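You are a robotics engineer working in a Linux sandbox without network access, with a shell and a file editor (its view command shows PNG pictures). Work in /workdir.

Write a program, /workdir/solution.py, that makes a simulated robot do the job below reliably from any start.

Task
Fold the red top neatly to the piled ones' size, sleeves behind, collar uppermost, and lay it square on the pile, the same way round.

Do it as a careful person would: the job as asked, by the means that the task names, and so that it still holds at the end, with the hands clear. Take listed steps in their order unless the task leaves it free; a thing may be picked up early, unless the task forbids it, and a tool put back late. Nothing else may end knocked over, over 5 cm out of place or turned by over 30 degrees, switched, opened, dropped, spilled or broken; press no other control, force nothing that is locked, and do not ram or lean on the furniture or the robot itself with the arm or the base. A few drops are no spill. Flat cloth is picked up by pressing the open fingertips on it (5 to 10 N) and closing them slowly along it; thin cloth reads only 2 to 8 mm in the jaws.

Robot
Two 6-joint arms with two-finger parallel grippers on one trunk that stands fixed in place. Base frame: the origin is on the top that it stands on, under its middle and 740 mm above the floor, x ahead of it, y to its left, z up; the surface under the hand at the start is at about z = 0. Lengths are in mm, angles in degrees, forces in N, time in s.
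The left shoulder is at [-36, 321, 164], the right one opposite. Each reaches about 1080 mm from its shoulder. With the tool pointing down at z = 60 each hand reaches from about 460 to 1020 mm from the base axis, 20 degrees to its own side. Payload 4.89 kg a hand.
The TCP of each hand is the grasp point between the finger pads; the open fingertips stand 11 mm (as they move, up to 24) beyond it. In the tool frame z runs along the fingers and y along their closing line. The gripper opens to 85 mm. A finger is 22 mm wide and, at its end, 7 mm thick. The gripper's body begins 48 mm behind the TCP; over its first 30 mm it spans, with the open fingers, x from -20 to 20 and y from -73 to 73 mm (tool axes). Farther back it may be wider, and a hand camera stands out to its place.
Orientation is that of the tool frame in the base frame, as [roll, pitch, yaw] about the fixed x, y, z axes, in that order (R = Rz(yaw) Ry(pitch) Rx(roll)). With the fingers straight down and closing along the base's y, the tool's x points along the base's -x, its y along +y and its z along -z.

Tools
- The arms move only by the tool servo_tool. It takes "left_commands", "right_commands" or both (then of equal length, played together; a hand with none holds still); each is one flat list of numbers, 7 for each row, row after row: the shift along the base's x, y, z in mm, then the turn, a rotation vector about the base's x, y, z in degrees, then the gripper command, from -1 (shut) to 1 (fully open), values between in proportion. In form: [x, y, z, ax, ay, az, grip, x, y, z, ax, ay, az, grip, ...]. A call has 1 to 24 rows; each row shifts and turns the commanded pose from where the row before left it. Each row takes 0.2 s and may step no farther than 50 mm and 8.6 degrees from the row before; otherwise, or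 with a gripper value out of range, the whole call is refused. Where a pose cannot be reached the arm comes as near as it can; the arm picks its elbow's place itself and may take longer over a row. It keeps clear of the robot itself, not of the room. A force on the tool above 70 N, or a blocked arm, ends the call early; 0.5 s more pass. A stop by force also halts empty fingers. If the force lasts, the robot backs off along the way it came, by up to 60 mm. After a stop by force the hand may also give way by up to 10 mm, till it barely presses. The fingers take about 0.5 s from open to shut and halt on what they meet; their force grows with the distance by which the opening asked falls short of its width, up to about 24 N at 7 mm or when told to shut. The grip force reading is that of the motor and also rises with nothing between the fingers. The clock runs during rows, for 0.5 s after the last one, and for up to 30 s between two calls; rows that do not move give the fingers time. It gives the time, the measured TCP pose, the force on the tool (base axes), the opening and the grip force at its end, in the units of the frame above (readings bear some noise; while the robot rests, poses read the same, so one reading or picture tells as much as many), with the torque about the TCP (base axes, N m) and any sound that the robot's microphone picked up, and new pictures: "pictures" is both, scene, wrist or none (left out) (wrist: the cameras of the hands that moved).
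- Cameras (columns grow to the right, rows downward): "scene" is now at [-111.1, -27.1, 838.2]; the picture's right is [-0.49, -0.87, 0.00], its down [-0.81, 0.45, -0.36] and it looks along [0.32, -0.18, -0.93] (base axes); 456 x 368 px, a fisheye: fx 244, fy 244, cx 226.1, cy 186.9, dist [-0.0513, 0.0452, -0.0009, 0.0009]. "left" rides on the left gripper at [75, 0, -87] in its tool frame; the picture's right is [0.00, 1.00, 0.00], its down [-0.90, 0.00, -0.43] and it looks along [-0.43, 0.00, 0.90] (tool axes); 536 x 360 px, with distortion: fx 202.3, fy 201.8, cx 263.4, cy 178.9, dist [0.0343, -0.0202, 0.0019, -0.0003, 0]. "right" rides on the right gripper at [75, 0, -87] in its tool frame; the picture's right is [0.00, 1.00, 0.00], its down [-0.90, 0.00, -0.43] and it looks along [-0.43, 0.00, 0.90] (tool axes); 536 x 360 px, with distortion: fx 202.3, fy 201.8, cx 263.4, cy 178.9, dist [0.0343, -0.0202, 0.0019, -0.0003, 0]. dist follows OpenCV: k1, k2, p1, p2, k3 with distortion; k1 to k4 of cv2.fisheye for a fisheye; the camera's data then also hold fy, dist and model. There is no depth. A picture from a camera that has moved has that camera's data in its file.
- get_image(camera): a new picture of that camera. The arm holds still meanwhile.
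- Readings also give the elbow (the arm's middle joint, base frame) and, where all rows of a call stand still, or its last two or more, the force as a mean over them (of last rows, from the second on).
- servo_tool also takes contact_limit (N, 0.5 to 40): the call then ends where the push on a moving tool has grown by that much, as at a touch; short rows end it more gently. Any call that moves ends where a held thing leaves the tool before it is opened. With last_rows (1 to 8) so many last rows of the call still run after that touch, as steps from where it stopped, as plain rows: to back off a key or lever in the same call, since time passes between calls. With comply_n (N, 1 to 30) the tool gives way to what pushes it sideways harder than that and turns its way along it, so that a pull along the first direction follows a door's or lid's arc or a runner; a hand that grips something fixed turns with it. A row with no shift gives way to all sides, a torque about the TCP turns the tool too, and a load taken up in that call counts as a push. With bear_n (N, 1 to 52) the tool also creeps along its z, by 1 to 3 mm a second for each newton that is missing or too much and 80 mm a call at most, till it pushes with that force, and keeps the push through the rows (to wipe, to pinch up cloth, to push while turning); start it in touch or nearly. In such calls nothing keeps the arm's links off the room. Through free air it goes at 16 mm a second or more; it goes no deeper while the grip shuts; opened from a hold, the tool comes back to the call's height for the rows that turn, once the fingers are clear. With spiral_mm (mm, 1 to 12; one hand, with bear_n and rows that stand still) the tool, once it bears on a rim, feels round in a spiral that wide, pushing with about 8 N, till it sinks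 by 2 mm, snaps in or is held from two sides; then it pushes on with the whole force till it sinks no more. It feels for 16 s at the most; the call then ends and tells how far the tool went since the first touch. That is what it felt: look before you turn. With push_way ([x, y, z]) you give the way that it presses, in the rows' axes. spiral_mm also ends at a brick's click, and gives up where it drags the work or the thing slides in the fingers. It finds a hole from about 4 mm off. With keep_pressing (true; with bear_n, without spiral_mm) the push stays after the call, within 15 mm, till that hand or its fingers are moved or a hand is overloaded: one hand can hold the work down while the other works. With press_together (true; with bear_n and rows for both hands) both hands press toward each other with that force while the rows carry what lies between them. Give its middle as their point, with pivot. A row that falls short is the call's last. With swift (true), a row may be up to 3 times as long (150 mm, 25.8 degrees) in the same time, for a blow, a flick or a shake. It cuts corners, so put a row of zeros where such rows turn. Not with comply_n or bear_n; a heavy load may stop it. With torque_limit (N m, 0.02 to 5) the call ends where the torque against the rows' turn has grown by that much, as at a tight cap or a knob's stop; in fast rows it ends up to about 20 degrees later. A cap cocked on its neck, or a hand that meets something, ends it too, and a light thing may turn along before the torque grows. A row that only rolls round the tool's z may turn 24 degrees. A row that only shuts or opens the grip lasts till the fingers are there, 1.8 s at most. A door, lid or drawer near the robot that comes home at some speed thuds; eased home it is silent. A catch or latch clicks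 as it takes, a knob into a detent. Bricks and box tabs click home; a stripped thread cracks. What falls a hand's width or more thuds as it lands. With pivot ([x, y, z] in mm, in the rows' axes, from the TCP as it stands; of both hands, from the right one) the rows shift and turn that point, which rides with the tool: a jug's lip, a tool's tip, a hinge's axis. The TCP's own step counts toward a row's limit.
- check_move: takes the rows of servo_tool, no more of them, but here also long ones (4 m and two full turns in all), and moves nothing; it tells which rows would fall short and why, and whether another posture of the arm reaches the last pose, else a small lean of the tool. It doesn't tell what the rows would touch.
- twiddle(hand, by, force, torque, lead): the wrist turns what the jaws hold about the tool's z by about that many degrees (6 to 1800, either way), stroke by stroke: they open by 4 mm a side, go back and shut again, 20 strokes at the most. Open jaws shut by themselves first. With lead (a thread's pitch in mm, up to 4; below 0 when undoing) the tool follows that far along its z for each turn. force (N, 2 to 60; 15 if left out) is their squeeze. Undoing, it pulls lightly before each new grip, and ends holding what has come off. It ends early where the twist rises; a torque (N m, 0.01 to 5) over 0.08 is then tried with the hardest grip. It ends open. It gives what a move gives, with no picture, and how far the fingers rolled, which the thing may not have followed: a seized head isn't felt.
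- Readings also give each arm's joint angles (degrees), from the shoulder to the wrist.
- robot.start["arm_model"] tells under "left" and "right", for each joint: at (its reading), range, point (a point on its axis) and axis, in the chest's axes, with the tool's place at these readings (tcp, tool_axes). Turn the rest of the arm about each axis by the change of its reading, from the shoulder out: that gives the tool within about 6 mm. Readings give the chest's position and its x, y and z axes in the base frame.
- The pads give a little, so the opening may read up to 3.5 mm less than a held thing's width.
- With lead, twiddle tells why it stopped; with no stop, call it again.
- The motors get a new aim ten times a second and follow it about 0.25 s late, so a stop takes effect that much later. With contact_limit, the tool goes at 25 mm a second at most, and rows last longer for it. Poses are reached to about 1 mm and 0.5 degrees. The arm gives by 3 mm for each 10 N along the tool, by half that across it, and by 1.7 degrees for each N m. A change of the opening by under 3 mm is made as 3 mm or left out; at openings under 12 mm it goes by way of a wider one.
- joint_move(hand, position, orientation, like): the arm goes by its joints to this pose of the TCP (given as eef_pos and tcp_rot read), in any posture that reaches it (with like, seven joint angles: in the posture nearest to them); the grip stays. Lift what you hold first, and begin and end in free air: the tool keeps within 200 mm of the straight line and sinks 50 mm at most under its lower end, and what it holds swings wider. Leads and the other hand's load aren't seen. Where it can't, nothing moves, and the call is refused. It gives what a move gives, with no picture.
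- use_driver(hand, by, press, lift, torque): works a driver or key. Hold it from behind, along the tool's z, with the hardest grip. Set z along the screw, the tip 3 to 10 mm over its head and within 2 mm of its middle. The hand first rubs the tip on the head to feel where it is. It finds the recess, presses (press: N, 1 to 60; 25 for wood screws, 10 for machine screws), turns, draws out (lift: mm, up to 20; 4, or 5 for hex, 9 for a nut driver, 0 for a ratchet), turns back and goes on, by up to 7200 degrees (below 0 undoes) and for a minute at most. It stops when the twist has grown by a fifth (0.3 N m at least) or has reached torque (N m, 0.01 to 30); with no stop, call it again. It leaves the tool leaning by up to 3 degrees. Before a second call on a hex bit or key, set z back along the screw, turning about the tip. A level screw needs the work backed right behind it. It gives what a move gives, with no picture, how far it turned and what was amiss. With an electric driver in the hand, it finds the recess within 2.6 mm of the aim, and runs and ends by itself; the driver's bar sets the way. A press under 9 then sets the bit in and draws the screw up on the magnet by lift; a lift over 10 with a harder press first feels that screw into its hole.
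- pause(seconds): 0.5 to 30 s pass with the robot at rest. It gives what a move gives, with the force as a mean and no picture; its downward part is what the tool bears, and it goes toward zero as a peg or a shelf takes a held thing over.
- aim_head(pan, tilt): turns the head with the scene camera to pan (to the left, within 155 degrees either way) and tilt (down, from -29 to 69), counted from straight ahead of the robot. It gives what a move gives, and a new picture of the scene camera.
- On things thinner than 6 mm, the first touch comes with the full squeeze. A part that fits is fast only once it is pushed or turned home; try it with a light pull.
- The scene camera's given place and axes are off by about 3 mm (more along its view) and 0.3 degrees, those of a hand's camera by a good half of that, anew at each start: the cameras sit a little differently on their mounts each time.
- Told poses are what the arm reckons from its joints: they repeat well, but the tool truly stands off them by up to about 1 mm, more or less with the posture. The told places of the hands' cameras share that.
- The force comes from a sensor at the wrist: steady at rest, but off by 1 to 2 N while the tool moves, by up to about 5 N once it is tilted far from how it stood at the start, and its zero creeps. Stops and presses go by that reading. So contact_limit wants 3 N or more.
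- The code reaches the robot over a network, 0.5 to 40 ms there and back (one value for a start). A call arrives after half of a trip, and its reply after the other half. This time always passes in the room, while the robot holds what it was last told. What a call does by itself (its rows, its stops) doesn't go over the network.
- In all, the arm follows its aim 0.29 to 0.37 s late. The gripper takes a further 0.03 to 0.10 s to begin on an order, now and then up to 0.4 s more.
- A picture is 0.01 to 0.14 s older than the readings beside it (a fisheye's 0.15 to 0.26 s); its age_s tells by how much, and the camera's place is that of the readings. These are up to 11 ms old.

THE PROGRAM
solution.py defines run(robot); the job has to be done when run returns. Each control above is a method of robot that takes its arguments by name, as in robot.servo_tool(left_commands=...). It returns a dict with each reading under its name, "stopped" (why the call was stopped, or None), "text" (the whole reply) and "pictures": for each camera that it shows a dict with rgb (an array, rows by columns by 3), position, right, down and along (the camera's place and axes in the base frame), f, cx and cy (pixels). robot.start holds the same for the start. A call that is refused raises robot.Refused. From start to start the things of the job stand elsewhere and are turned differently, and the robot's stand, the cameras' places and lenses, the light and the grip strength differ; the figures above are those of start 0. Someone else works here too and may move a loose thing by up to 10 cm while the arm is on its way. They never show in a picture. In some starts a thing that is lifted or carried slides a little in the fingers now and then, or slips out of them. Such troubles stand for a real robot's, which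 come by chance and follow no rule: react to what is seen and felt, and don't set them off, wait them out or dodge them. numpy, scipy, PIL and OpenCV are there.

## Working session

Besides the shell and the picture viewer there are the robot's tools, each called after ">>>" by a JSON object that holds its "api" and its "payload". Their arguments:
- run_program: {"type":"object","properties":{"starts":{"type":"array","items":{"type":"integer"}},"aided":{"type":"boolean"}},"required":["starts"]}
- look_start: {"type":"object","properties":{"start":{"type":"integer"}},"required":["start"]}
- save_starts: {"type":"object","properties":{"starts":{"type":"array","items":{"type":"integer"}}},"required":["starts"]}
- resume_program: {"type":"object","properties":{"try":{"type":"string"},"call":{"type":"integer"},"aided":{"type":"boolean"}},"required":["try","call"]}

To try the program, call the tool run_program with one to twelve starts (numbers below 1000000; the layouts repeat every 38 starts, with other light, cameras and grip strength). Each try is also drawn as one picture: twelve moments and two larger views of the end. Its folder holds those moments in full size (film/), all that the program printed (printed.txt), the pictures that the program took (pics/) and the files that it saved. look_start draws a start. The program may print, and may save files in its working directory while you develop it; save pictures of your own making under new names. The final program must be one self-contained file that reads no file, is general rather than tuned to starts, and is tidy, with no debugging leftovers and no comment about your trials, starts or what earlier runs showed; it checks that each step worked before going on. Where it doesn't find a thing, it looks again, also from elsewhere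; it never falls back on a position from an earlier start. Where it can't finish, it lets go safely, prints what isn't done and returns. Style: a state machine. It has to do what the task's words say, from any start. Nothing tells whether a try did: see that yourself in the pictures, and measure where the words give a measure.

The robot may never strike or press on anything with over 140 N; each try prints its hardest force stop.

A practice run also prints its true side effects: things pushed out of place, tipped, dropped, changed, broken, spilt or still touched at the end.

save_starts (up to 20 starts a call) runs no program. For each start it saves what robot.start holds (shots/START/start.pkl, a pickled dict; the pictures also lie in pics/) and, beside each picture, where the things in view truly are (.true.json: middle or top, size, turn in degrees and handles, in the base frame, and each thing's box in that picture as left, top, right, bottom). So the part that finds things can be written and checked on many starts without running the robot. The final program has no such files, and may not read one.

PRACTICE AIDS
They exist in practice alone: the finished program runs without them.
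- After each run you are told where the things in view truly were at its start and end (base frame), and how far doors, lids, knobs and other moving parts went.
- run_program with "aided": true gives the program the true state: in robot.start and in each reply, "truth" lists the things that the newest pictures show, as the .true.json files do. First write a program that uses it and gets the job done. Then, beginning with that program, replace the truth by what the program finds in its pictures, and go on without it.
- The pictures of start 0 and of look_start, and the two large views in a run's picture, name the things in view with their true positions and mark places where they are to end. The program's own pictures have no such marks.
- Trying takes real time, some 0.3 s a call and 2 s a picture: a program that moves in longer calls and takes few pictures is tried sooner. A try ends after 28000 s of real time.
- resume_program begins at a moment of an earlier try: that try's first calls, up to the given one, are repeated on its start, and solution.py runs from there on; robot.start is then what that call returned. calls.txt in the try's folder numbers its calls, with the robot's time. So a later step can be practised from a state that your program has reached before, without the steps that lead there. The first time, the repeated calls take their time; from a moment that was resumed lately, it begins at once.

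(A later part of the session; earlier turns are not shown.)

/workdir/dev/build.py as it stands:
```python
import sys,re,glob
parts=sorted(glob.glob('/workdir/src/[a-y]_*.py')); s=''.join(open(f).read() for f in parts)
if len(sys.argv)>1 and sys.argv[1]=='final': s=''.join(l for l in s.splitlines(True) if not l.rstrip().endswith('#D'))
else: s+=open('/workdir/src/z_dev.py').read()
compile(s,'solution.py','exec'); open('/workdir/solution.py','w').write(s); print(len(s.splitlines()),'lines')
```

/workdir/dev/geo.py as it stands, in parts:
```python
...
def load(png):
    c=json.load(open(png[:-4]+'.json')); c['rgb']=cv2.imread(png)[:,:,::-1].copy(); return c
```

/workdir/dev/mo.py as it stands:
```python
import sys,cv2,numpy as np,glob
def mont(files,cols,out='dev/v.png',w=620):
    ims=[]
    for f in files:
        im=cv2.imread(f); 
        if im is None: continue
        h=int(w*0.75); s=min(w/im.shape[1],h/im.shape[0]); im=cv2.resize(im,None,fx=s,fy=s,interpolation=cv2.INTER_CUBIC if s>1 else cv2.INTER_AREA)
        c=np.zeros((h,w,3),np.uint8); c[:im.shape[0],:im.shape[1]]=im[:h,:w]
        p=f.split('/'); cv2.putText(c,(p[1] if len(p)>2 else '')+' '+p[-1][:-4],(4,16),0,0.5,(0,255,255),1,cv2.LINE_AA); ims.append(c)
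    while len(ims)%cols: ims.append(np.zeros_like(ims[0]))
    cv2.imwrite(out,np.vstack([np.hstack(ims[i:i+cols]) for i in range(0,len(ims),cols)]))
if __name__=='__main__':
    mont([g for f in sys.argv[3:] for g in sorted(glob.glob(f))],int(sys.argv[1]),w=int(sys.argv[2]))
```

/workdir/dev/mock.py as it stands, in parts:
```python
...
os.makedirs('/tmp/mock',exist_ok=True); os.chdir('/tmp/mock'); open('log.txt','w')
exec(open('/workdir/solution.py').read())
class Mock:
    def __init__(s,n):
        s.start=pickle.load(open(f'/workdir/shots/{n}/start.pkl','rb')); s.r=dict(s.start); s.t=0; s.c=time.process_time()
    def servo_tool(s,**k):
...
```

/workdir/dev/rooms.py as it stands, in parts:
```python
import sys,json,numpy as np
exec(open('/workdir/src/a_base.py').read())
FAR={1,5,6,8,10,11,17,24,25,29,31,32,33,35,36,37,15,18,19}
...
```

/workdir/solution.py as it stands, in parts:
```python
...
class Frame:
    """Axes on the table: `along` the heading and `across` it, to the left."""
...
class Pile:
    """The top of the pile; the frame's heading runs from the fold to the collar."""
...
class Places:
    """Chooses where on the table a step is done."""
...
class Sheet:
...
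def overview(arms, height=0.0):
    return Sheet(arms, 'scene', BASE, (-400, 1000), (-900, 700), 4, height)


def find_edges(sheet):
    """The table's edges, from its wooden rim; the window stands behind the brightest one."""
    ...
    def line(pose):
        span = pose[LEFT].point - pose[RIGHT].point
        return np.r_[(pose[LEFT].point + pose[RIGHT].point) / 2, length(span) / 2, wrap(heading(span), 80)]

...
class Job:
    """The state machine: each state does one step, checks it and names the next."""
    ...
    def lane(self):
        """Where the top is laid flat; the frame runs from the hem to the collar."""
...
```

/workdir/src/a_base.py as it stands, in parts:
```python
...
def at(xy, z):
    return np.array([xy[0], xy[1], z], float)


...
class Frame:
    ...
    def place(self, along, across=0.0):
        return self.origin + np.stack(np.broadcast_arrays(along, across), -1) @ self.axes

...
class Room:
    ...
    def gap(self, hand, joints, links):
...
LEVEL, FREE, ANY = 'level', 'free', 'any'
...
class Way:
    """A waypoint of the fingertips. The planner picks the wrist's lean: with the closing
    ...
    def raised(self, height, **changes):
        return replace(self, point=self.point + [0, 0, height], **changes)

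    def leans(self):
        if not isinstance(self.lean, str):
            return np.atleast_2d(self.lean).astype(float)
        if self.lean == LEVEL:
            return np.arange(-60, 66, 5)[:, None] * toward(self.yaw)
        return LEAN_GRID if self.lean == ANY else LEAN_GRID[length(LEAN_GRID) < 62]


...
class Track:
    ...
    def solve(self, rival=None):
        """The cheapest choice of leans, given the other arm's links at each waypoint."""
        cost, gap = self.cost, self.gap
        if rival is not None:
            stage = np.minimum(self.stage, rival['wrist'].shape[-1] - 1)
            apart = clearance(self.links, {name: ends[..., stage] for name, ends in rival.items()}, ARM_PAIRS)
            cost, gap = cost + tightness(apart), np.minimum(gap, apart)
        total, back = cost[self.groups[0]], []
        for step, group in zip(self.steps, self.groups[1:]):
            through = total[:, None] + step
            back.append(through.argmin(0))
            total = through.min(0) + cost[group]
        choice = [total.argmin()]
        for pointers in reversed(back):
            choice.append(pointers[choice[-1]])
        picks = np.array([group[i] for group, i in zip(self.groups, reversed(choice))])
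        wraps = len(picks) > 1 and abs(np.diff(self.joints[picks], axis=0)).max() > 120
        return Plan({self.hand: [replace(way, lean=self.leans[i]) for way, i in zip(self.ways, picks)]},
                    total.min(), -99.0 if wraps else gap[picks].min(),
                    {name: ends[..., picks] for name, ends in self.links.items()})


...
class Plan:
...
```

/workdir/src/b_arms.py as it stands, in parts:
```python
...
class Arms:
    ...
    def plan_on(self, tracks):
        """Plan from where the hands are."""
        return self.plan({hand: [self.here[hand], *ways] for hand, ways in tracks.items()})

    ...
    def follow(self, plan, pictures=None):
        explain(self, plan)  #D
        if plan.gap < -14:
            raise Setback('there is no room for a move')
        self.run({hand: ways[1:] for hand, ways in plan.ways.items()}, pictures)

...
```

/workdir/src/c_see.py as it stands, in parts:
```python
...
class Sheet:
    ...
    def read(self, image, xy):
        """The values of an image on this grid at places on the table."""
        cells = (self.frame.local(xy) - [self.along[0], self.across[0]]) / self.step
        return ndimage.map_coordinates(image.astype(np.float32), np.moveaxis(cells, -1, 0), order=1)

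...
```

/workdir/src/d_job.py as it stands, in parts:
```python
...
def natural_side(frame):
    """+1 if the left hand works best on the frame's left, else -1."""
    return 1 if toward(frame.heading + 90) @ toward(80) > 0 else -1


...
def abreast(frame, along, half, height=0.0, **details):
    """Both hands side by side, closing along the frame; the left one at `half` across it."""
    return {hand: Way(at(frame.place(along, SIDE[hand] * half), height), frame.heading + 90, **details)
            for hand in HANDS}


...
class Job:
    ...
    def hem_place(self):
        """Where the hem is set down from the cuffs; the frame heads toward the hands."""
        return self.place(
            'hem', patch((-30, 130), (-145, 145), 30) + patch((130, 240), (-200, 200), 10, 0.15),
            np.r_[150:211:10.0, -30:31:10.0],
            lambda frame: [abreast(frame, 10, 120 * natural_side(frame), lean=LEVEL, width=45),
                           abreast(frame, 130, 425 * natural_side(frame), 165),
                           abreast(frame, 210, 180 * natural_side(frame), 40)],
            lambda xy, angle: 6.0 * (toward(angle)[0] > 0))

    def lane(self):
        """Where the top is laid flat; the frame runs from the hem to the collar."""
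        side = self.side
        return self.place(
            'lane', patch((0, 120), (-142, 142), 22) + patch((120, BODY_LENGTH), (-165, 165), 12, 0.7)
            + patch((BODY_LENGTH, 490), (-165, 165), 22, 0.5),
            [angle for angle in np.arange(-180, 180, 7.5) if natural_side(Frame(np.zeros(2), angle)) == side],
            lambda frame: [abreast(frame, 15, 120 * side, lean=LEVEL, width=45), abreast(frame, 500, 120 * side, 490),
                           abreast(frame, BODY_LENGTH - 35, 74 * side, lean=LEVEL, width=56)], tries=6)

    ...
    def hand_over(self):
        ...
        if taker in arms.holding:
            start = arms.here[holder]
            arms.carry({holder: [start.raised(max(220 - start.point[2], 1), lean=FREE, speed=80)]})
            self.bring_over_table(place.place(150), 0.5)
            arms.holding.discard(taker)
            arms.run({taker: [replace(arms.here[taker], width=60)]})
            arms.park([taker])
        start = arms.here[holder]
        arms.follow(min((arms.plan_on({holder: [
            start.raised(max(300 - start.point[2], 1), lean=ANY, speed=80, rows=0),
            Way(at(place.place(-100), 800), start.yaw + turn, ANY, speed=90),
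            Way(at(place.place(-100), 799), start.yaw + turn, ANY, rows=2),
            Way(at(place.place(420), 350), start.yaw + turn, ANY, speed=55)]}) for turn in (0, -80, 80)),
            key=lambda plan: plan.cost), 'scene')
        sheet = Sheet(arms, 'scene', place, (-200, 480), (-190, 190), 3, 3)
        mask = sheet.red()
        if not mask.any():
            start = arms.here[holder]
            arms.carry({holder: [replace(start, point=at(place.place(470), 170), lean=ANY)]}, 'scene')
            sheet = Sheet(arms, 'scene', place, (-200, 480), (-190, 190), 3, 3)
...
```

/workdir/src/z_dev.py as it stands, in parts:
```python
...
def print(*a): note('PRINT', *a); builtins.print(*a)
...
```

```bash
cd /workdir && time python3 dev/mock.py 8 24 2 10 29 36 21 0 4 2>&1 | tail -20; grep -E "=====|plan |place |PRINT|side |cpu|spindle|Trace" /tmp/mock/log.txt | cut -c1-200
```

```text
recover: there is no room for a move
recover: there is no room for a move
recover: there is no room for a move
Not done: the top is not folded on the pile.
stretch: there is no room for a move
recover: there is no room for a move
recover: there is no room for a move
recover: there is no room for a move
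recover: there is no room for a move
recover: there is no room for a move
recover: there is no room for a move
Not done: the top is not folded on the pile.
hand_over: there is no room for a move
hand_over: there is no room for a move
hand_over: there is no room for a move
hand_over: there is no room for a move
hand_over: there is no room for a move
hand_over: there is no room for a move
hand_over: there is no room for a move
Not done: the top is not folded on the pile.
===== 8
spindle [-70. 270.] {'left': 23.414386548442017, 'right': 150.0}
  plan 237 -8 -7.6 wrist/upper right 13 15 [-80. 272. 155.] [39. -7.] [ 76.  28.  88. 113. 130. -95.]
spindle [-91. 245.] {'left': 150.0, 'right': 150.0}
side 1
place trail right [180. 140.] -75 3
place trail left [ 140. -120.] 60 2
  plan 114 -6 -6.4 room right 10 11 [152. -98.  46.] [0. 0.] [ 50.  -9. 145. 135.  90. -10.]
place hem [440. -20.] 190.0 0
  plan 52 2 2.1 room right 3 5 [ 264. -234.   70.] [ 22. -13.] [  -1.  -16.  139.  100.  102. -103.]
place lane [180. 200.] -60.0 2
place swap [320. -60.] -120.0 0
cpu 14.8
===== 24
spindle [-74. 270.] {'left': 24.30172741458452, 'right': 150.0}
  plan 210 -5 -5.2 wrist/upper right 13 15 [-84. 272. 155.] [39. -7.] [ 76.  28.  88. 113. 130. -95.]
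spindle [-94. 248.] {'left': 150.0, 'right': 150.0}
side 1
place trail right [180. 140.] -75 2
place trail left [ 180. -160.] 75 3
place hem [400. -20.] 180.0 0
place lane [140. 220.] -45.0 3
place swap [320. -60.] -120.0 0
  plan 128 -7 -7.1 joint left 0 2 [ 411. -345.   82.] [-11. -20.] [62. 77.  0. 64. 71. 38.]
cpu 16.8
===== 2
spindle [-101.  307.] {'left': 37.43639977296937, 'right': 150.0}
  plan 205 -5 -4.6 wrist/upper right 14 16 [-111.  309.  155.] [39. -7.] [ 79.  32.  81. 113. 130. -91.]
spindle [-129.  287.] {'left': 150.0, 'right': 150.0}
side 1
place trail right [180. 140.] -75 3
place trail left [ 140. -120.] 60 2
  plan 135 -10 -10.4 room right 10 11 [152. -98.  46.] [0. 0.] [ 50.  -9. 145. 135.  90. -10.]
place hem [380.  40.] 180.0 3
place lane [100. 300.] -52.5 4
  plan 116 2 2.4 shoulder/body left 3 5 [209. 358.  52.] [26.  6.] [ -23.  -27.  148.   94.   86. -164.]
  plan 35 5 4.6 fingers/shoulder right 1 16 [ 16. 210. 115.] [ 19. -58.] [ 67.  27. 133. 214. 125.  48.]
place swap [280. -80.] 100.0 0
  plan 676 -99 -19.1 fingers/upper right 3 24 [ 29. 195. 200.] [  8. -52.] [ 71.   8. 131. 188. 111.  43.]
PRINT read_face: the cloth lies out of reach
  plan 135 -10 -10.4 room right 10 11 [152. -98.  46.] [0. 0.] [ 50.  -9. 145. 135.  90. -10.]
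  plan 116 2 2.4 shoulder/body left 3 5 [209. 358.  52.] [26.  6.] [ -23.  -27.  148.   94.   86. -164.]
  plan 35 5 4.6 fingers/shoulder right 1 16 [ 16. 210. 115.] [ 19. -58.] [ 67.  27. 133. 214. 125.  48.]
cpu 17.4
===== 10
spindle [-107.  235.] {'left': 150.0, 'right': 150.0}
side 1
place trail right [320. -60.] -90 2
place trail left [ 120. -160.] 60 2
place hem [420. -40.] 210.0 1
place lane [ 100. -320.] 60.0 4
place swap [320. -60.] -120.0 0
  plan 1077 -99 -24.3 fingers/shoulder left 3 25 [  16. -225.  200.] [11. 32.] [ 74.   9. 113. 152. 109.  49.]
PRINT read_face: the cloth lies out of reach
  plan 8 5 4.8 joint left 0 2 [ 471. -349.   82.] [-15. -13.] [59. 69. 18. 83. 70. 40.]
cpu 15.0
===== 29
spindle [-103.  231.] {'left': 150.0, 'right': 150.0}
side 1
place trail right [120. 160.] -60 3
place trail left [ 120. -160.] 60 2
place hem [420. -40.] 210.0 0
place lane [ 100. -300.] 52.5 4
  plan 116 2 2.4 shoulder/body right 3 5 [ 209. -358.   52.] [26. -6.] [ -23.  -27.  148.   94.   86. -164.]
place swap [300.  20.] -110.0 0
  plan 754 -99 -16.2 fingers/upper left 3 24 [  29. -195.  200.] [11. 46.] [ 70.   6. 127. 174. 114.  41.]
PRINT read_face: the cloth lies out of reach
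  plan 116 2 2.4 shoulder/body right 3 5 [ 209. -358.   52.] [26. -6.] [ -23.  -27.  148.   94.   86. -164.]
  plan 111 2 1.7 wrist/upper left 0 2 [ 379. -344.   82.] [-19.   6.] [ 62.  45.  68. 128.  77.  16.]
cpu 14.5
===== 36
spindle [-102.  234.] {'left': 150.0, 'right': 150.0}
side 1
place trail right [180. 140.] -75 2
place trail left [ 180. -160.] 75 3
place hem [420. -40.] 210.0 0
  plan 154 -14 -14.2 room right 0 12 [ 673. -398.  470.] [-0. -0.] [ -11.   20.   44.   64.   90. -131.]
PRINT stretch: there is no room for a move
  plan 149 -14 -14.2 room right 0 6 [ 673. -398.  470.] [-0. -0.] [ -11.   20.   44.   64.   90. -131.]
PRINT recover: there is no room for a move
  plan 149 -14 -14.2 room right 0 6 [ 673. -398.  470.] [-0. -0.] [ -11.   20.   44.   64.   90. -131.]
PRINT recover: there is no room for a move
  plan 149 -14 -14.2 room right 0 6 [ 673. -398.  470.] [-0. -0.] [ -11.   20.   44.   64.   90. -131.]
PRINT recover: there is no room for a move
  plan 149 -14 -14.2 room right 0 6 [ 673. -398.  470.] [-0. -0.] [ -11.   20.   44.   64.   90. -131.]
PRINT recover: there is no room for a move
  plan 149 -14 -14.2 room right 0 6 [ 673. -398.  470.] [-0. -0.] [ -11.   20.   44.   64.   90. -131.]
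PRINT recover: there is no room for a move
  plan 149 -14 -14.2 room right 0 6 [ 673. -398.  470.] [-0. -0.] [ -11.   20.   44.   64.   90. -131.]
PRINT recover: there is no room for a move
PRINT Not done: the top is not folded on the pile.
cpu 4.2
===== 21
spindle None {'left': 150.0, 'right': 150.0}
side -1
place trail right [480. -60.] -105 2
place trail left [ 220. -200.] 60 3
place hem [620.  40.] 150.0 0
  plan 824 -37 -37.4 room left 2 12 [888. 384. 335.] [-60.   0.] [  -9.   24.   90.  174.   98. -125.]
PRINT stretch: there is no room for a move
  plan 194 -22 -22.0 room left 0 7 [873. 398. 470.] [-60.   0.] [ -11.   17.   79.  156.  100. -126.]
PRINT recover: there is no room for a move
  plan 194 -22 -22.0 room left 0 7 [873. 398. 470.] [-60.   0.] [ -11.   17.   79.  156.  100. -126.]
PRINT recover: there is no room for a move
  plan 194 -22 -22.0 room left 0 7 [873. 398. 470.] [-60.   0.] [ -11.   17.   79.  156.  100. -126.]
PRINT recover: there is no room for a move
  plan 194 -22 -22.0 room left 0 7 [873. 398. 470.] [-60.   0.] [ -11.   17.   79.  156.  100. -126.]
PRINT recover: there is no room for a move
  plan 194 -22 -22.0 room left 0 7 [873. 398. 470.] [-60.   0.] [ -11.   17.   79.  156.  100. -126.]
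PRINT recover: there is no room for a move
  plan 194 -22 -22.0 room left 0 7 [873. 398. 470.] [-60.   0.] [ -11.   17.   79.  156.  100. -126.]
PRINT recover: there is no room for a move
PRINT Not done: the top is not folded on the pile.
cpu 4.3
===== 0
spindle None {'left': 150.0, 'right': 150.0}
side -1
place trail right [480. -60.] -105 2
place trail left [ 240. -240.] 60 4
place hem [640.  40.] 150.0 0
  plan 71 0 -0.1 joint left 0 12 [893. 398. 470.] [-23.  -0.] [  -9.   44.   13.   79.   93. -128.]
place lane [ 740. -120.] -180.0 0
place swap [320. -60.] -120.0 0
cpu 14.7
===== 4
spindle [-312.  446.] {'left': 150.0, 'right': 150.0}
side 1
  plan 16 5 5.0 upper/wrist left 11 13 [450. 470. 330.] [0. 0.] [-27. -17. 105.  88.  90. -27.]
place trail right [240. 160.] -120 4
  plan 898 -69 -69.0 fingers/upper right 6 21 [ 55. 226. 443.] [ 30. -65.] [ 58.  -1. 112. 170. 142. 109.]
PRINT hand_over: there is no room for a move
  plan 15 5 4.6 upper/wrist left 2 14 [450. 470. 330.] [0. 0.] [-27. -17. 105.  88.  90. -27.]
  plan 16 5 5.0 upper/wrist left 11 13 [450. 470. 330.] [0. 0.] [-27. -17. 105.  88.  90. -27.]
  plan 898 -69 -69.0 fingers/upper right 6 21 [ 55. 226. 443.] [ 30. -65.] [ 58.  -1. 112. 170. 142. 109.]
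PRINT hand_over: there is no room for a move
  plan 15 5 4.6 upper/wrist left 2 14 [450. 470. 330.] [0. 0.] [-27. -17. 105.  88.  90. -27.]
  plan 16 5 5.0 upper/wrist left 11 13 [450. 470. 330.] [0. 0.] [-27. -17. 105.  88.  90. -27.]
  plan 898 -69 -69.0 fingers/upper right 6 21 [ 55. 226. 443.] [ 30. -65.] [ 58.  -1. 112. 170. 142. 109.]
PRINT hand_over: there is no room for a move
  plan 15 5 4.6 upper/wrist left 2 14 [450. 470. 330.] [0. 0.] [-27. -17. 105.  88.  90. -27.]
  plan 16 5 5.0 upper/wrist left 11 13 [450. 470. 330.] [0. 0.] [-27. -17. 105.  88.  90. -27.]
  plan 898 -69 -69.0 fingers/upper right 6 21 [ 55. 226. 443.] [ 30. -65.] [ 58.  -1. 112. 170. 142. 109.]
PRINT hand_over: there is no room for a move
  plan 15 5 4.6 upper/wrist left 2 14 [450. 470. 330.] [0. 0.] [-27. -17. 105.  88.  90. -27.]
  plan 16 5 5.0 upper/wrist left 11 13 [450. 470. 330.] [0. 0.] [-27. -17. 105.  88.  90. -27.]
  plan 898 -69 -69.0 fingers/upper right 6 21 [ 55. 226. 443.] [ 30. -65.] [ 58.  -1. 112. 170. 142. 109.]
PRINT hand_over: there is no room for a move
  plan 15 5 4.6 upper/wrist left 2 14 [450. 470. 330.] [0. 0.] [-27. -17. 105.  88.  90. -27.]
  plan 16 5 5.0 upper/wrist left 11 13 [450. 470. 330.] [0. 0.] [-27. -17. 105.  88.  90. -27.]
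  plan 898 -69 -69.0 fingers/upper right 6 21 [ 55. 226. 443.] [ 30. -65.] [ 58.  -1. 112. 170. 142. 109.]
PRINT hand_over: there is no room for a move
  plan 15 5 4.6 upper/wrist left 2 14 [450. 470. 330.] [0. 0.] [-27. -17. 105.  88.  90. -27.]
  plan 16 5 5.0 upper/wrist left 11 13 [450. 470. 330.] [0. 0.] [-27. -17. 105.  88.  90. -27.]
  plan 898 -69 -69.0 fingers/upper right 6 21 [ 55. 226. 443.] [ 30. -65.] [ 58.  -1. 112. 170. 142. 109.]
PRINT hand_over: there is no room for a move
PRINT Not done: the top is not folded on the pile.
cpu 10.1
real	1m53.654s
user	1m51.902s
sys	0m0.624s
```

```bash
cd /workdir && python3 dev/mo.py 3 456 shots/4/pics/000_scene.png shots/21/pics/000_scene.png shots/36/pics/000_scene.png && python3 -c "
import json
for n in (4,21,36):
  for t in json.load(open(f'shots/{n}/pics/000_scene.true.json'))['things']: print(n,t['name'],t['centre'],t.get('yaw'))"; grep -n "=====\|spindle" /tmp/mock/log.txt | tail -3
```

```text
4 red thermal top [2.0, 181.0, 27.0] None
4 folded blue thermal top [287.0, -84.0, 39.0] 114.0
4 folded green thermal top [293.0, -94.0, 13.0] 112.0
21 red thermal top [193.0, -160.0, 27.0] None
21 dust guard [412.0, -560.0, 46.0] -90.0
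21 star knob [400.0, -460.0, 12.0] -90.0
21 clamp disc [400.0, -660.0, 6.0] -90.0
21 brush stand [260.0, -590.0, 66.0] -90.0
21 leaflet [688.0, -750.0, 133.0] -90.0
21 folded blue thermal top [251.0, 195.0, 39.0] -82.0
36 red thermal top [218.0, -89.0, 27.0] None
36 folded blue thermal top [491.0, -358.0, 39.0] 162.0
36 folded green thermal top [514.0, -356.0, 13.0] 160.0
778:spindle None {'left': 150.0, 'right': 150.0}
882:===== 4
886:spindle [-312.  446.] {'left': 150.0, 'right': 150.0}
```

View /workdir/dev/v.png

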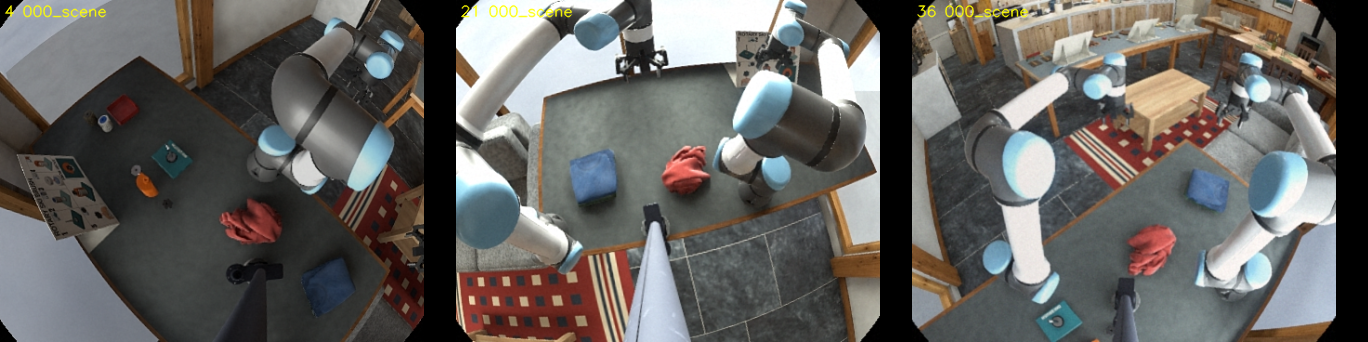

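```bash
cd /workdir && python3 - <<'E'
import re
p='src/a_base.py'; s=open(p).read()
s=s.replace("""        return Plan({self.hand: [replace(way, lean=self.leans[i]) for way, i in zip(self.ways, picks)]},
                    total.min(), -99.0 if wraps else gap[picks].min(),""","""        ahead = picks if isinstance(self.ways[0].lean, str) or len(picks) == 1 else picks[1:]
        return Plan({self.hand: [replace(way, lean=self.leans[i]) for way, i in zip(self.ways, picks)]},
                    total.min(), -99.0 if wraps else gap[ahead].min(),""")
open(p,'w').write(s)
p='src/d_job.py'; s=open(p).read()
s=s.replace("""                           abreast(frame, 130, 425 * natural_side(frame), 165),
""","""                           abreast(frame, -60, 445 * natural_side(frame), 400),
                           abreast(frame, 130, 425 * natural_side(frame), 165),
""")
s=s.replace("""            lambda frame: [abreast(frame, 15, 120 * side, lean=LEVEL, width=45), abreast(frame, 500, 120 * side, 490),
""","""            lambda frame: [abreast(frame, 15, 120 * side, lean=LEVEL, width=45), abreast(frame, 50, 120 * side, 210),
                           abreast(frame, 500, 120 * side, 490),
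""")
s=s.replace("""        arms.follow(min((arms.plan_on({holder: [
            start.raised(max(300 - start.point[2], 1), lean=ANY, speed=80, rows=0),
""","""        arms.follow(min((arms.plan_on({holder: [
            start.raised(max(110 - start.point[2], 1), lean=ANY, speed=80, rows=0),
            Way(at((start.point[:2] + 2 * place.place(120)) / 3, 450), start.yaw + turn / 2, ANY, speed=90, rows=0),
""")
open(p,'w').write(s)
E
python3 dev/build.py; time python3 dev/mock.py 2 10 29 36 21 0 4 13 3 >/dev/null 2>&1; grep -E "=====|plan |place |PRINT|cpu|Trace" /tmp/mock/log.txt | cut -c1-200 | uniq | awk '/=====/{n=0} n++<14'
```

```text
1478 lines
===== 2
  plan 205 -5 -4.6 wrist/upper right 14 16 [-111.  309.  155.] [39. -7.] [ 79.  32.  81. 113. 130. -91.]
place trail right [180. 140.] -75 3
place trail left [ 140. -120.] 60 2
  plan 135 -10 -10.4 room right 10 11 [152. -98.  46.] [0. 0.] [ 50.  -9. 145. 135.  90. -10.]
place hem [340.  20.] 180.0 6
  plan 35 5 4.6 fingers-base left 8 12 [178. 382. 132.] [ 26. -32.] [ 10. -26. 139.  79.  64. -72.]
place lane [100. 300.] -52.5 6
  plan 116 2 2.4 shoulder/body left 3 5 [209. 358.  52.] [26.  6.] [ -23.  -27.  148.   94.   86. -164.]
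  plan 35 5 4.6 fingers/shoulder right 1 16 [ 16. 210. 115.] [ 19. -58.] [ 67.  27. 133. 214. 125.  48.]
place swap [280. -80.] 100.0 0
  plan 676 -99 -19.1 fingers/upper right 3 24 [ 29. 195. 200.] [  8. -52.] [ 71.   8. 131. 188. 111.  43.]
PRINT read_face: the cloth lies out of reach
  plan 135 -10 -10.4 room right 10 11 [152. -98.  46.] [0. 0.] [ 50.  -9. 145. 135.  90. -10.]
===== 10
place trail right [320. -60.] -90 2
place trail left [ 120. -160.] 60 2
place hem [420. -40.] 210.0 1
place lane [ 100. -300.] 52.5 7
  plan 116 2 2.4 shoulder/body right 3 5 [ 209. -358.   52.] [26. -6.] [ -23.  -27.  148.   94.   86. -164.]
place swap [320. -60.] -120.0 0
  plan 775 -99 -16.2 fingers/upper left 3 24 [  29. -195.  200.] [11. 46.] [ 70.   6. 127. 174. 114.  41.]
PRINT read_face: the cloth lies out of reach
  plan 116 2 2.4 shoulder/body right 3 5 [ 209. -358.   52.] [26. -6.] [ -23.  -27.  148.   94.   86. -164.]
cpu 14.2
===== 29
place trail right [120. 160.] -60 3
place trail left [ 120. -160.] 60 2
place hem [420. -40.] 210.0 0
place lane [ 120. -280.] 45.0 6
  plan 51 3 3.2 body-shoulder right 3 5 [ 220. -352.   52.] [ 26. -20.] [ -33.  -23.  147.   91.   92. -168.]
place swap [300.  20.] -110.0 0
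  plan 167 -8 -8.4 joint right 0 24 [ 212. -358.    0.] [ 28. -28.] [ -41.  -10.  152.  102.   93. -177.]
  plan 128 -8 -8.4 joint right 10 11 [ 212. -358.   46.] [ 28. -28.] [ -41.  -19.  148.   89.   93. -177.]
  plan 200 -25 -25.0 wrist/upper left 13 14 [  42. -188.   46.] [ 0. -0.] [ 79.  25. 102. 127.  90.  34.]
PRINT read_face: there is no room for a move
  plan 51 3 3.2 body-shoulder right 3 5 [ 220. -352.   52.] [ 26. -20.] [ -33.  -23.  147.   91.   92. -168.]
cpu 17.2
===== 36
place trail right [180. 140.] -75 2
place trail left [ 180. -160.] 75 3
place hem [420. -40.] 210.0 0
place lane [ 120. -280.] 45.0 4
  plan 51 3 3.2 body-shoulder right 3 5 [ 220. -352.   52.] [ 26. -20.] [ -33.  -23.  147.   91.   92. -168.]
place swap [320. -60.] -120.0 0
  plan 159 -8 -8.4 joint right 0 24 [ 212. -358.    0.] [ 28. -28.] [ -41.  -10.  152.  102.   93. -177.]
  plan 128 -8 -8.4 joint right 10 11 [ 212. -358.   46.] [ 28. -28.] [ -41.  -19.  148.   89.   93. -177.]
  plan 200 -25 -25.0 wrist/upper left 13 14 [  42. -188.   46.] [ 0. -0.] [ 79.  25. 102. 127.  90.  34.]
PRINT read_face: there is no room for a move
  plan 51 3 3.2 body-shoulder right 3 5 [ 220. -352.   52.] [ 26. -20.] [ -33.  -23.  147.   91.   92. -168.]
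cpu 17.9
===== 21
place trail right [480. -60.] -105 2
place trail left [ 220. -200.] 60 3
place hem [580. -20.] 170.0 0
place lane [660.  80.] -150.0 0
place swap [320. -60.] -120.0 0
  plan 168 -2 -1.9 camera/upper right 5 7 [225. 195. 256.] [-8. -0.] [ 66.  18.  82. 103.  83.  57.]
  plan 163 -2 -1.9 camera/upper right 0 11 [225. 195. 256.] [-8. -0.] [ 66.  18.  82. 103.  83.  57.]
cpu 13.0
===== 0
place trail right [480. -60.] -105 2
place trail left [ 240. -240.] 60 4
place hem [620. -20.] 170.0 0
place lane [ 740. -120.] -180.0 0
place swap [320. -60.] -120.0 0
cpu 14.2
===== 4
  plan 16 5 5.0 upper/wrist left 11 13 [450. 470. 330.] [0. 0.] [-27. -17. 105.  88.  90. -27.]
place trail right [240. 160.] -120 4
place trail left [  80. -240.] 75 7
  plan 97 0 0.5 fingers/upper left 6 19 [  95. -186.  590.] [49. 46.] [ 48.  -1.  74.  76. 157. -70.]
place hem [500. -40.] 210.0 24
place lane [220. 160.] -75.0 28
place swap [160. 180.] -120.0 234
  plan 26 4 4.2 fingers/shoulder right 1 7 [ 45. 223. 115.] [ 34. -58.] [ 58.  32. 128. 209. 144. 115.]
  plan 466 -33 -33.4 upper/wrist left 7 9 [450. 470. 330.] [0. 0.] [-27. -17. 103.  86.  90. -27.]
PRINT take_hem: there is no room for a move
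  plan 97 0 0.5 fingers/upper left 6 19 [  95. -186.  590.] [49. 46.] [ 48.  -1.  74.  76. 157. -70.]
  plan 27 4 3.7 room right 0 9 [ 224. -324.    1.] [-19.  41.] [ 43.   1. 158. 143.  48. 114.]
  plan 27 4 40.0 fingers-upper right 0 4 [414.  48.  90.] [0. 0.] [ 40.  19. 103. 122.  90. -20.]
===== 13
  plan 332 -2 -1.6 upper/wrist left 13 15 [349. 765. 330.] [0. 0.] [-67.  -8.  99.  90.  90. -67.]
place trail right [180. 140.] -75 3
place trail left [ 140. -120.] 60 2
  plan 114 -6 -6.4 room right 10 11 [152. -98.  46.] [0. 0.] [ 50.  -9. 145. 135.  90. -10.]
place hem [360.  20.] 180.0 1
place lane [ 120. -240.] 52.5 11
  plan 118 -6 -5.8 room right 3 5 [ 229. -298.   52.] [22. 13.] [  9. -15. 142. 102.  81.  49.]
place swap [240. 160.] -80.0 0
  plan 168 -18 -17.7 wrist/upper left 13 14 [  30. -159.   46.] [ 4. -3.] [ 78.  23. 104. 124.  93.  40.]
PRINT read_face: there is no room for a move
  plan 114 -6 -6.4 room right 10 11 [152. -98.  46.] [0. 0.] [ 50.  -9. 145. 135.  90. -10.]
  plan 118 -6 -5.8 room right 3 5 [ 229. -298.   52.] [22. 13.] [  9. -15. 142. 102.  81.  49.]
  plan 116 -5 -5.4 fingers-foot right 8 9 [ 90. -18.  90.] [ 52. -13.] [ 37.   5. 128.  92. 129.  13.]
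===== 3
place trail right [180. 140.] -75 3
place trail left [ 120. -160.] 60 2
place hem [340.   0.] 180.0 3
place lane [ 100. -260.] 52.5 11
place swap [320.  80.] -120.0 2
  plan 146 -7 -6.6 joint right 0 24 [ 202. -325.    0.] [ 40. -30.] [ -32.    0.  148.   99.   95. -176.]
  plan 121 -7 -6.6 joint right 11 12 [ 202. -325.   46.] [ 40. -30.] [ -32.   -8.  145.   87.   95. -176.]
  plan 125 -9 -9.0 wrist/upper left 13 14 [  10. -179.   46.] [ 4. -3.] [ 80.  25. 101. 123.  93.  43.]
  plan 146 -7 -6.6 joint right 0 24 [ 202. -325.    0.] [ 40. -30.] [ -32.    0.  148.   99.   95. -176.]
  plan 134 -9 -9.3 fingers-foot right 8 9 [ 70. -38.  90.] [ 41. -20.] [ 36.  -8. 139. 105. 129.  18.]
  plan 134 -9 -9.3 fingers-foot right 0 4 [ 70. -38.  90.] [ 41. -20.] [ 36.  -8. 139. 105. 129.  18.]
  plan 54 2 1.8 room right 3 5 [ 150. -179.   52.] [22.  0.] [ 26. -19. 144. 105. 100. -25.]
cpu 15.7
real	2m25.974s
user	2m24.715s
sys	0m1.036s
```

```bash
cd /workdir && cat dev/rooms.py; cat dev/t5.py
```

```text
import sys,json,numpy as np
exec(open('/workdir/src/a_base.py').read())
FAR={1,5,6,8,10,11,17,24,25,29,31,32,33,35,36,37,15,18,19}
def true_room(s):
    th={t['name']:t for t in json.load(open(f'/workdir/shots/{s}/pics/000_scene.true.json'))['things']}
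    b=th['folded blue thermal top']; r=Room(pile=Pile(Frame(np.array(b['centre'][:2]),b['yaw']+90),204,203,52))
    if s in (0,21): r.edges=[Edge(toward(0),800,True),Edge(toward(90),470,False),Edge(toward(180),40,False)]
    else:
        e=443 if s in FAR else 392
        r.edges=[Edge(toward(45),e,False),Edge(toward(225),800-e,True),Edge(toward(-45),800,False)]
    r.pan_limit[LEFT]=23 if s in (1,6,8,24,25,35) else 38 if s in (2,5,11,17,31,32) else 150
    st=None
    if st:
        d=np.array(st['centre'][:2])-[60,420]
        if length(d)<228: r.pan_limit[LEFT]=np.degrees(np.arctan2(-d[0],-d[1]))-17.5
    return r,th
if __name__=='__main__':
    for s in range(38):
        r,th=true_room(s); print(s,th.get('brush stand',{}).get('centre'),round(r.pan_limit[LEFT]),end=' | ')
import sys,time,pickle,json
def note(*a): print(*a,end=' ')
for f in 'a_base b_arms c_see'.split(): exec(open(f'/workdir/src/{f}.py').read())
np.set_printoptions(precision=0,suppress=True,linewidth=200)
class Rb: pass
for s in range(38):
    rb=Rb(); rb.start=pickle.load(open(f'shots/{s}/start.pkl','rb')); th={t['name']:t for t in json.load(open(f'shots/{s}/pics/000_scene.true.json'))['things']}
    room=Room(); A=Arms(rb,room); A.pictures=rb.start['pictures']; t=time.time()
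    assert abs(A.here[LEFT].pose()[1]-A.measured(LEFT)[1]).max()<1e-6
    print(s,end=' '); room.edges=find_edges(overview(A)); print([(round(heading(e.normal)),round(e.offset),'W'*e.walled) for e in room.edges],end=' ')
    print(round(find_pan_limits(overview(A,15))[LEFT]),end=' ')
    sh=overview(A,45); f,l,w=fit_rectangle(sh,sh.blue(),th['folded blue thermal top']['yaw']); print(f.origin-th['folded blue thermal top']['centre'][:2],round(f.heading-th['folded blue thermal top']['yaw']),round(l),round(w),end=' ')
    sh=overview(A,20); print(sh.xy[sh.red()].mean(0)-th['red thermal top']['centre'][:2],'%.1f'%(time.time()-t))
```

```bash
cd /workdir && cat > dev/pl.py <<'E'
"""places for all layouts, drawn"""
import sys,os,pickle,json,time
os.makedirs('/tmp/mock',exist_ok=True); os.chdir('/tmp/mock')
exec(open('/workdir/solution.py').read())
class Rb: pass
def setup(n):
    rb=Rb(); rb.start=pickle.load(open(f'/workdir/shots/{n}/start.pkl','rb'))
    th={t['name']:t for t in json.load(open(f'/workdir/shots/{n}/pics/000_scene.true.json'))['things']}
    J=Job(rb); J.arms.pictures=rb.start['pictures']; J.room.edges=find_edges(overview(J.arms))
    b=th['folded blue thermal top']; J.room.pile=Pile(Frame(np.array(b['centre'][:2]),b['yaw']+90),195,195,50)
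    J.places=Places(J.room); J.side=-1 if n in (0,21) else 1
    return J,th
def draw(J,th,n,extra=()):
    k=0.26; im=np.full((290,270,3),255,np.uint8)
    P=lambda p:(int((560-p[1])*k),int((900-p[0])*k))
    def poly(f,a,c,col):
        q=np.array([P(f.place(x,y)) for x,y in ((a[0],c[0]),(a[1],c[0]),(a[1],c[1]),(a[0],c[1]))]); cv2.polylines(im,[q],True,col,1); cv2.line(im,tuple(q[0]),tuple(q[3]),col,2)
    for e in J.room.edges:
        t=np.array([-e.normal[1],e.normal[0]]); cv2.line(im,P(e.normal*e.offset+2000*t),P(e.normal*e.offset-2000*t),(0,0,0),1+2*e.walled)
    for c,r in (((60,420),85),((60,-420),85),((45,0),45),((-45,0),45)): cv2.circle(im,P(c),int(r*k),(99,99,99),-1)
    poly(J.room.pile.frame,(100,-100),(-100,100),(255,0,0))
    for f,a,c,col in extra: poly(f,a,c,col)
    cv2.putText(im,str(n),(3,14),0,.5,(0,0,0)); return im
if __name__=='__main__':
    ims=[]
    for n in map(int,sys.argv[1:]):
        J,th=setup(n); ims.append(draw(J,th,n,[(J.lane(),(0,490),(-150,150),(0,0,255))]))
    while len(ims)%6: ims.append(ims[0]*0)
    cv2.imwrite('/workdir/dev/v.png',np.vstack([np.hstack(ims[i:i+6]) for i in range(0,len(ims),6)]))
E
time python3 dev/pl.py 1 2 3 5 6 7 9 10 11 12 13 14 15 16 17 18 19 20 22 23 26 27 28 29
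```

```text
real	0m37.398s
user	0m37.007s
sys	0m0.486s
```

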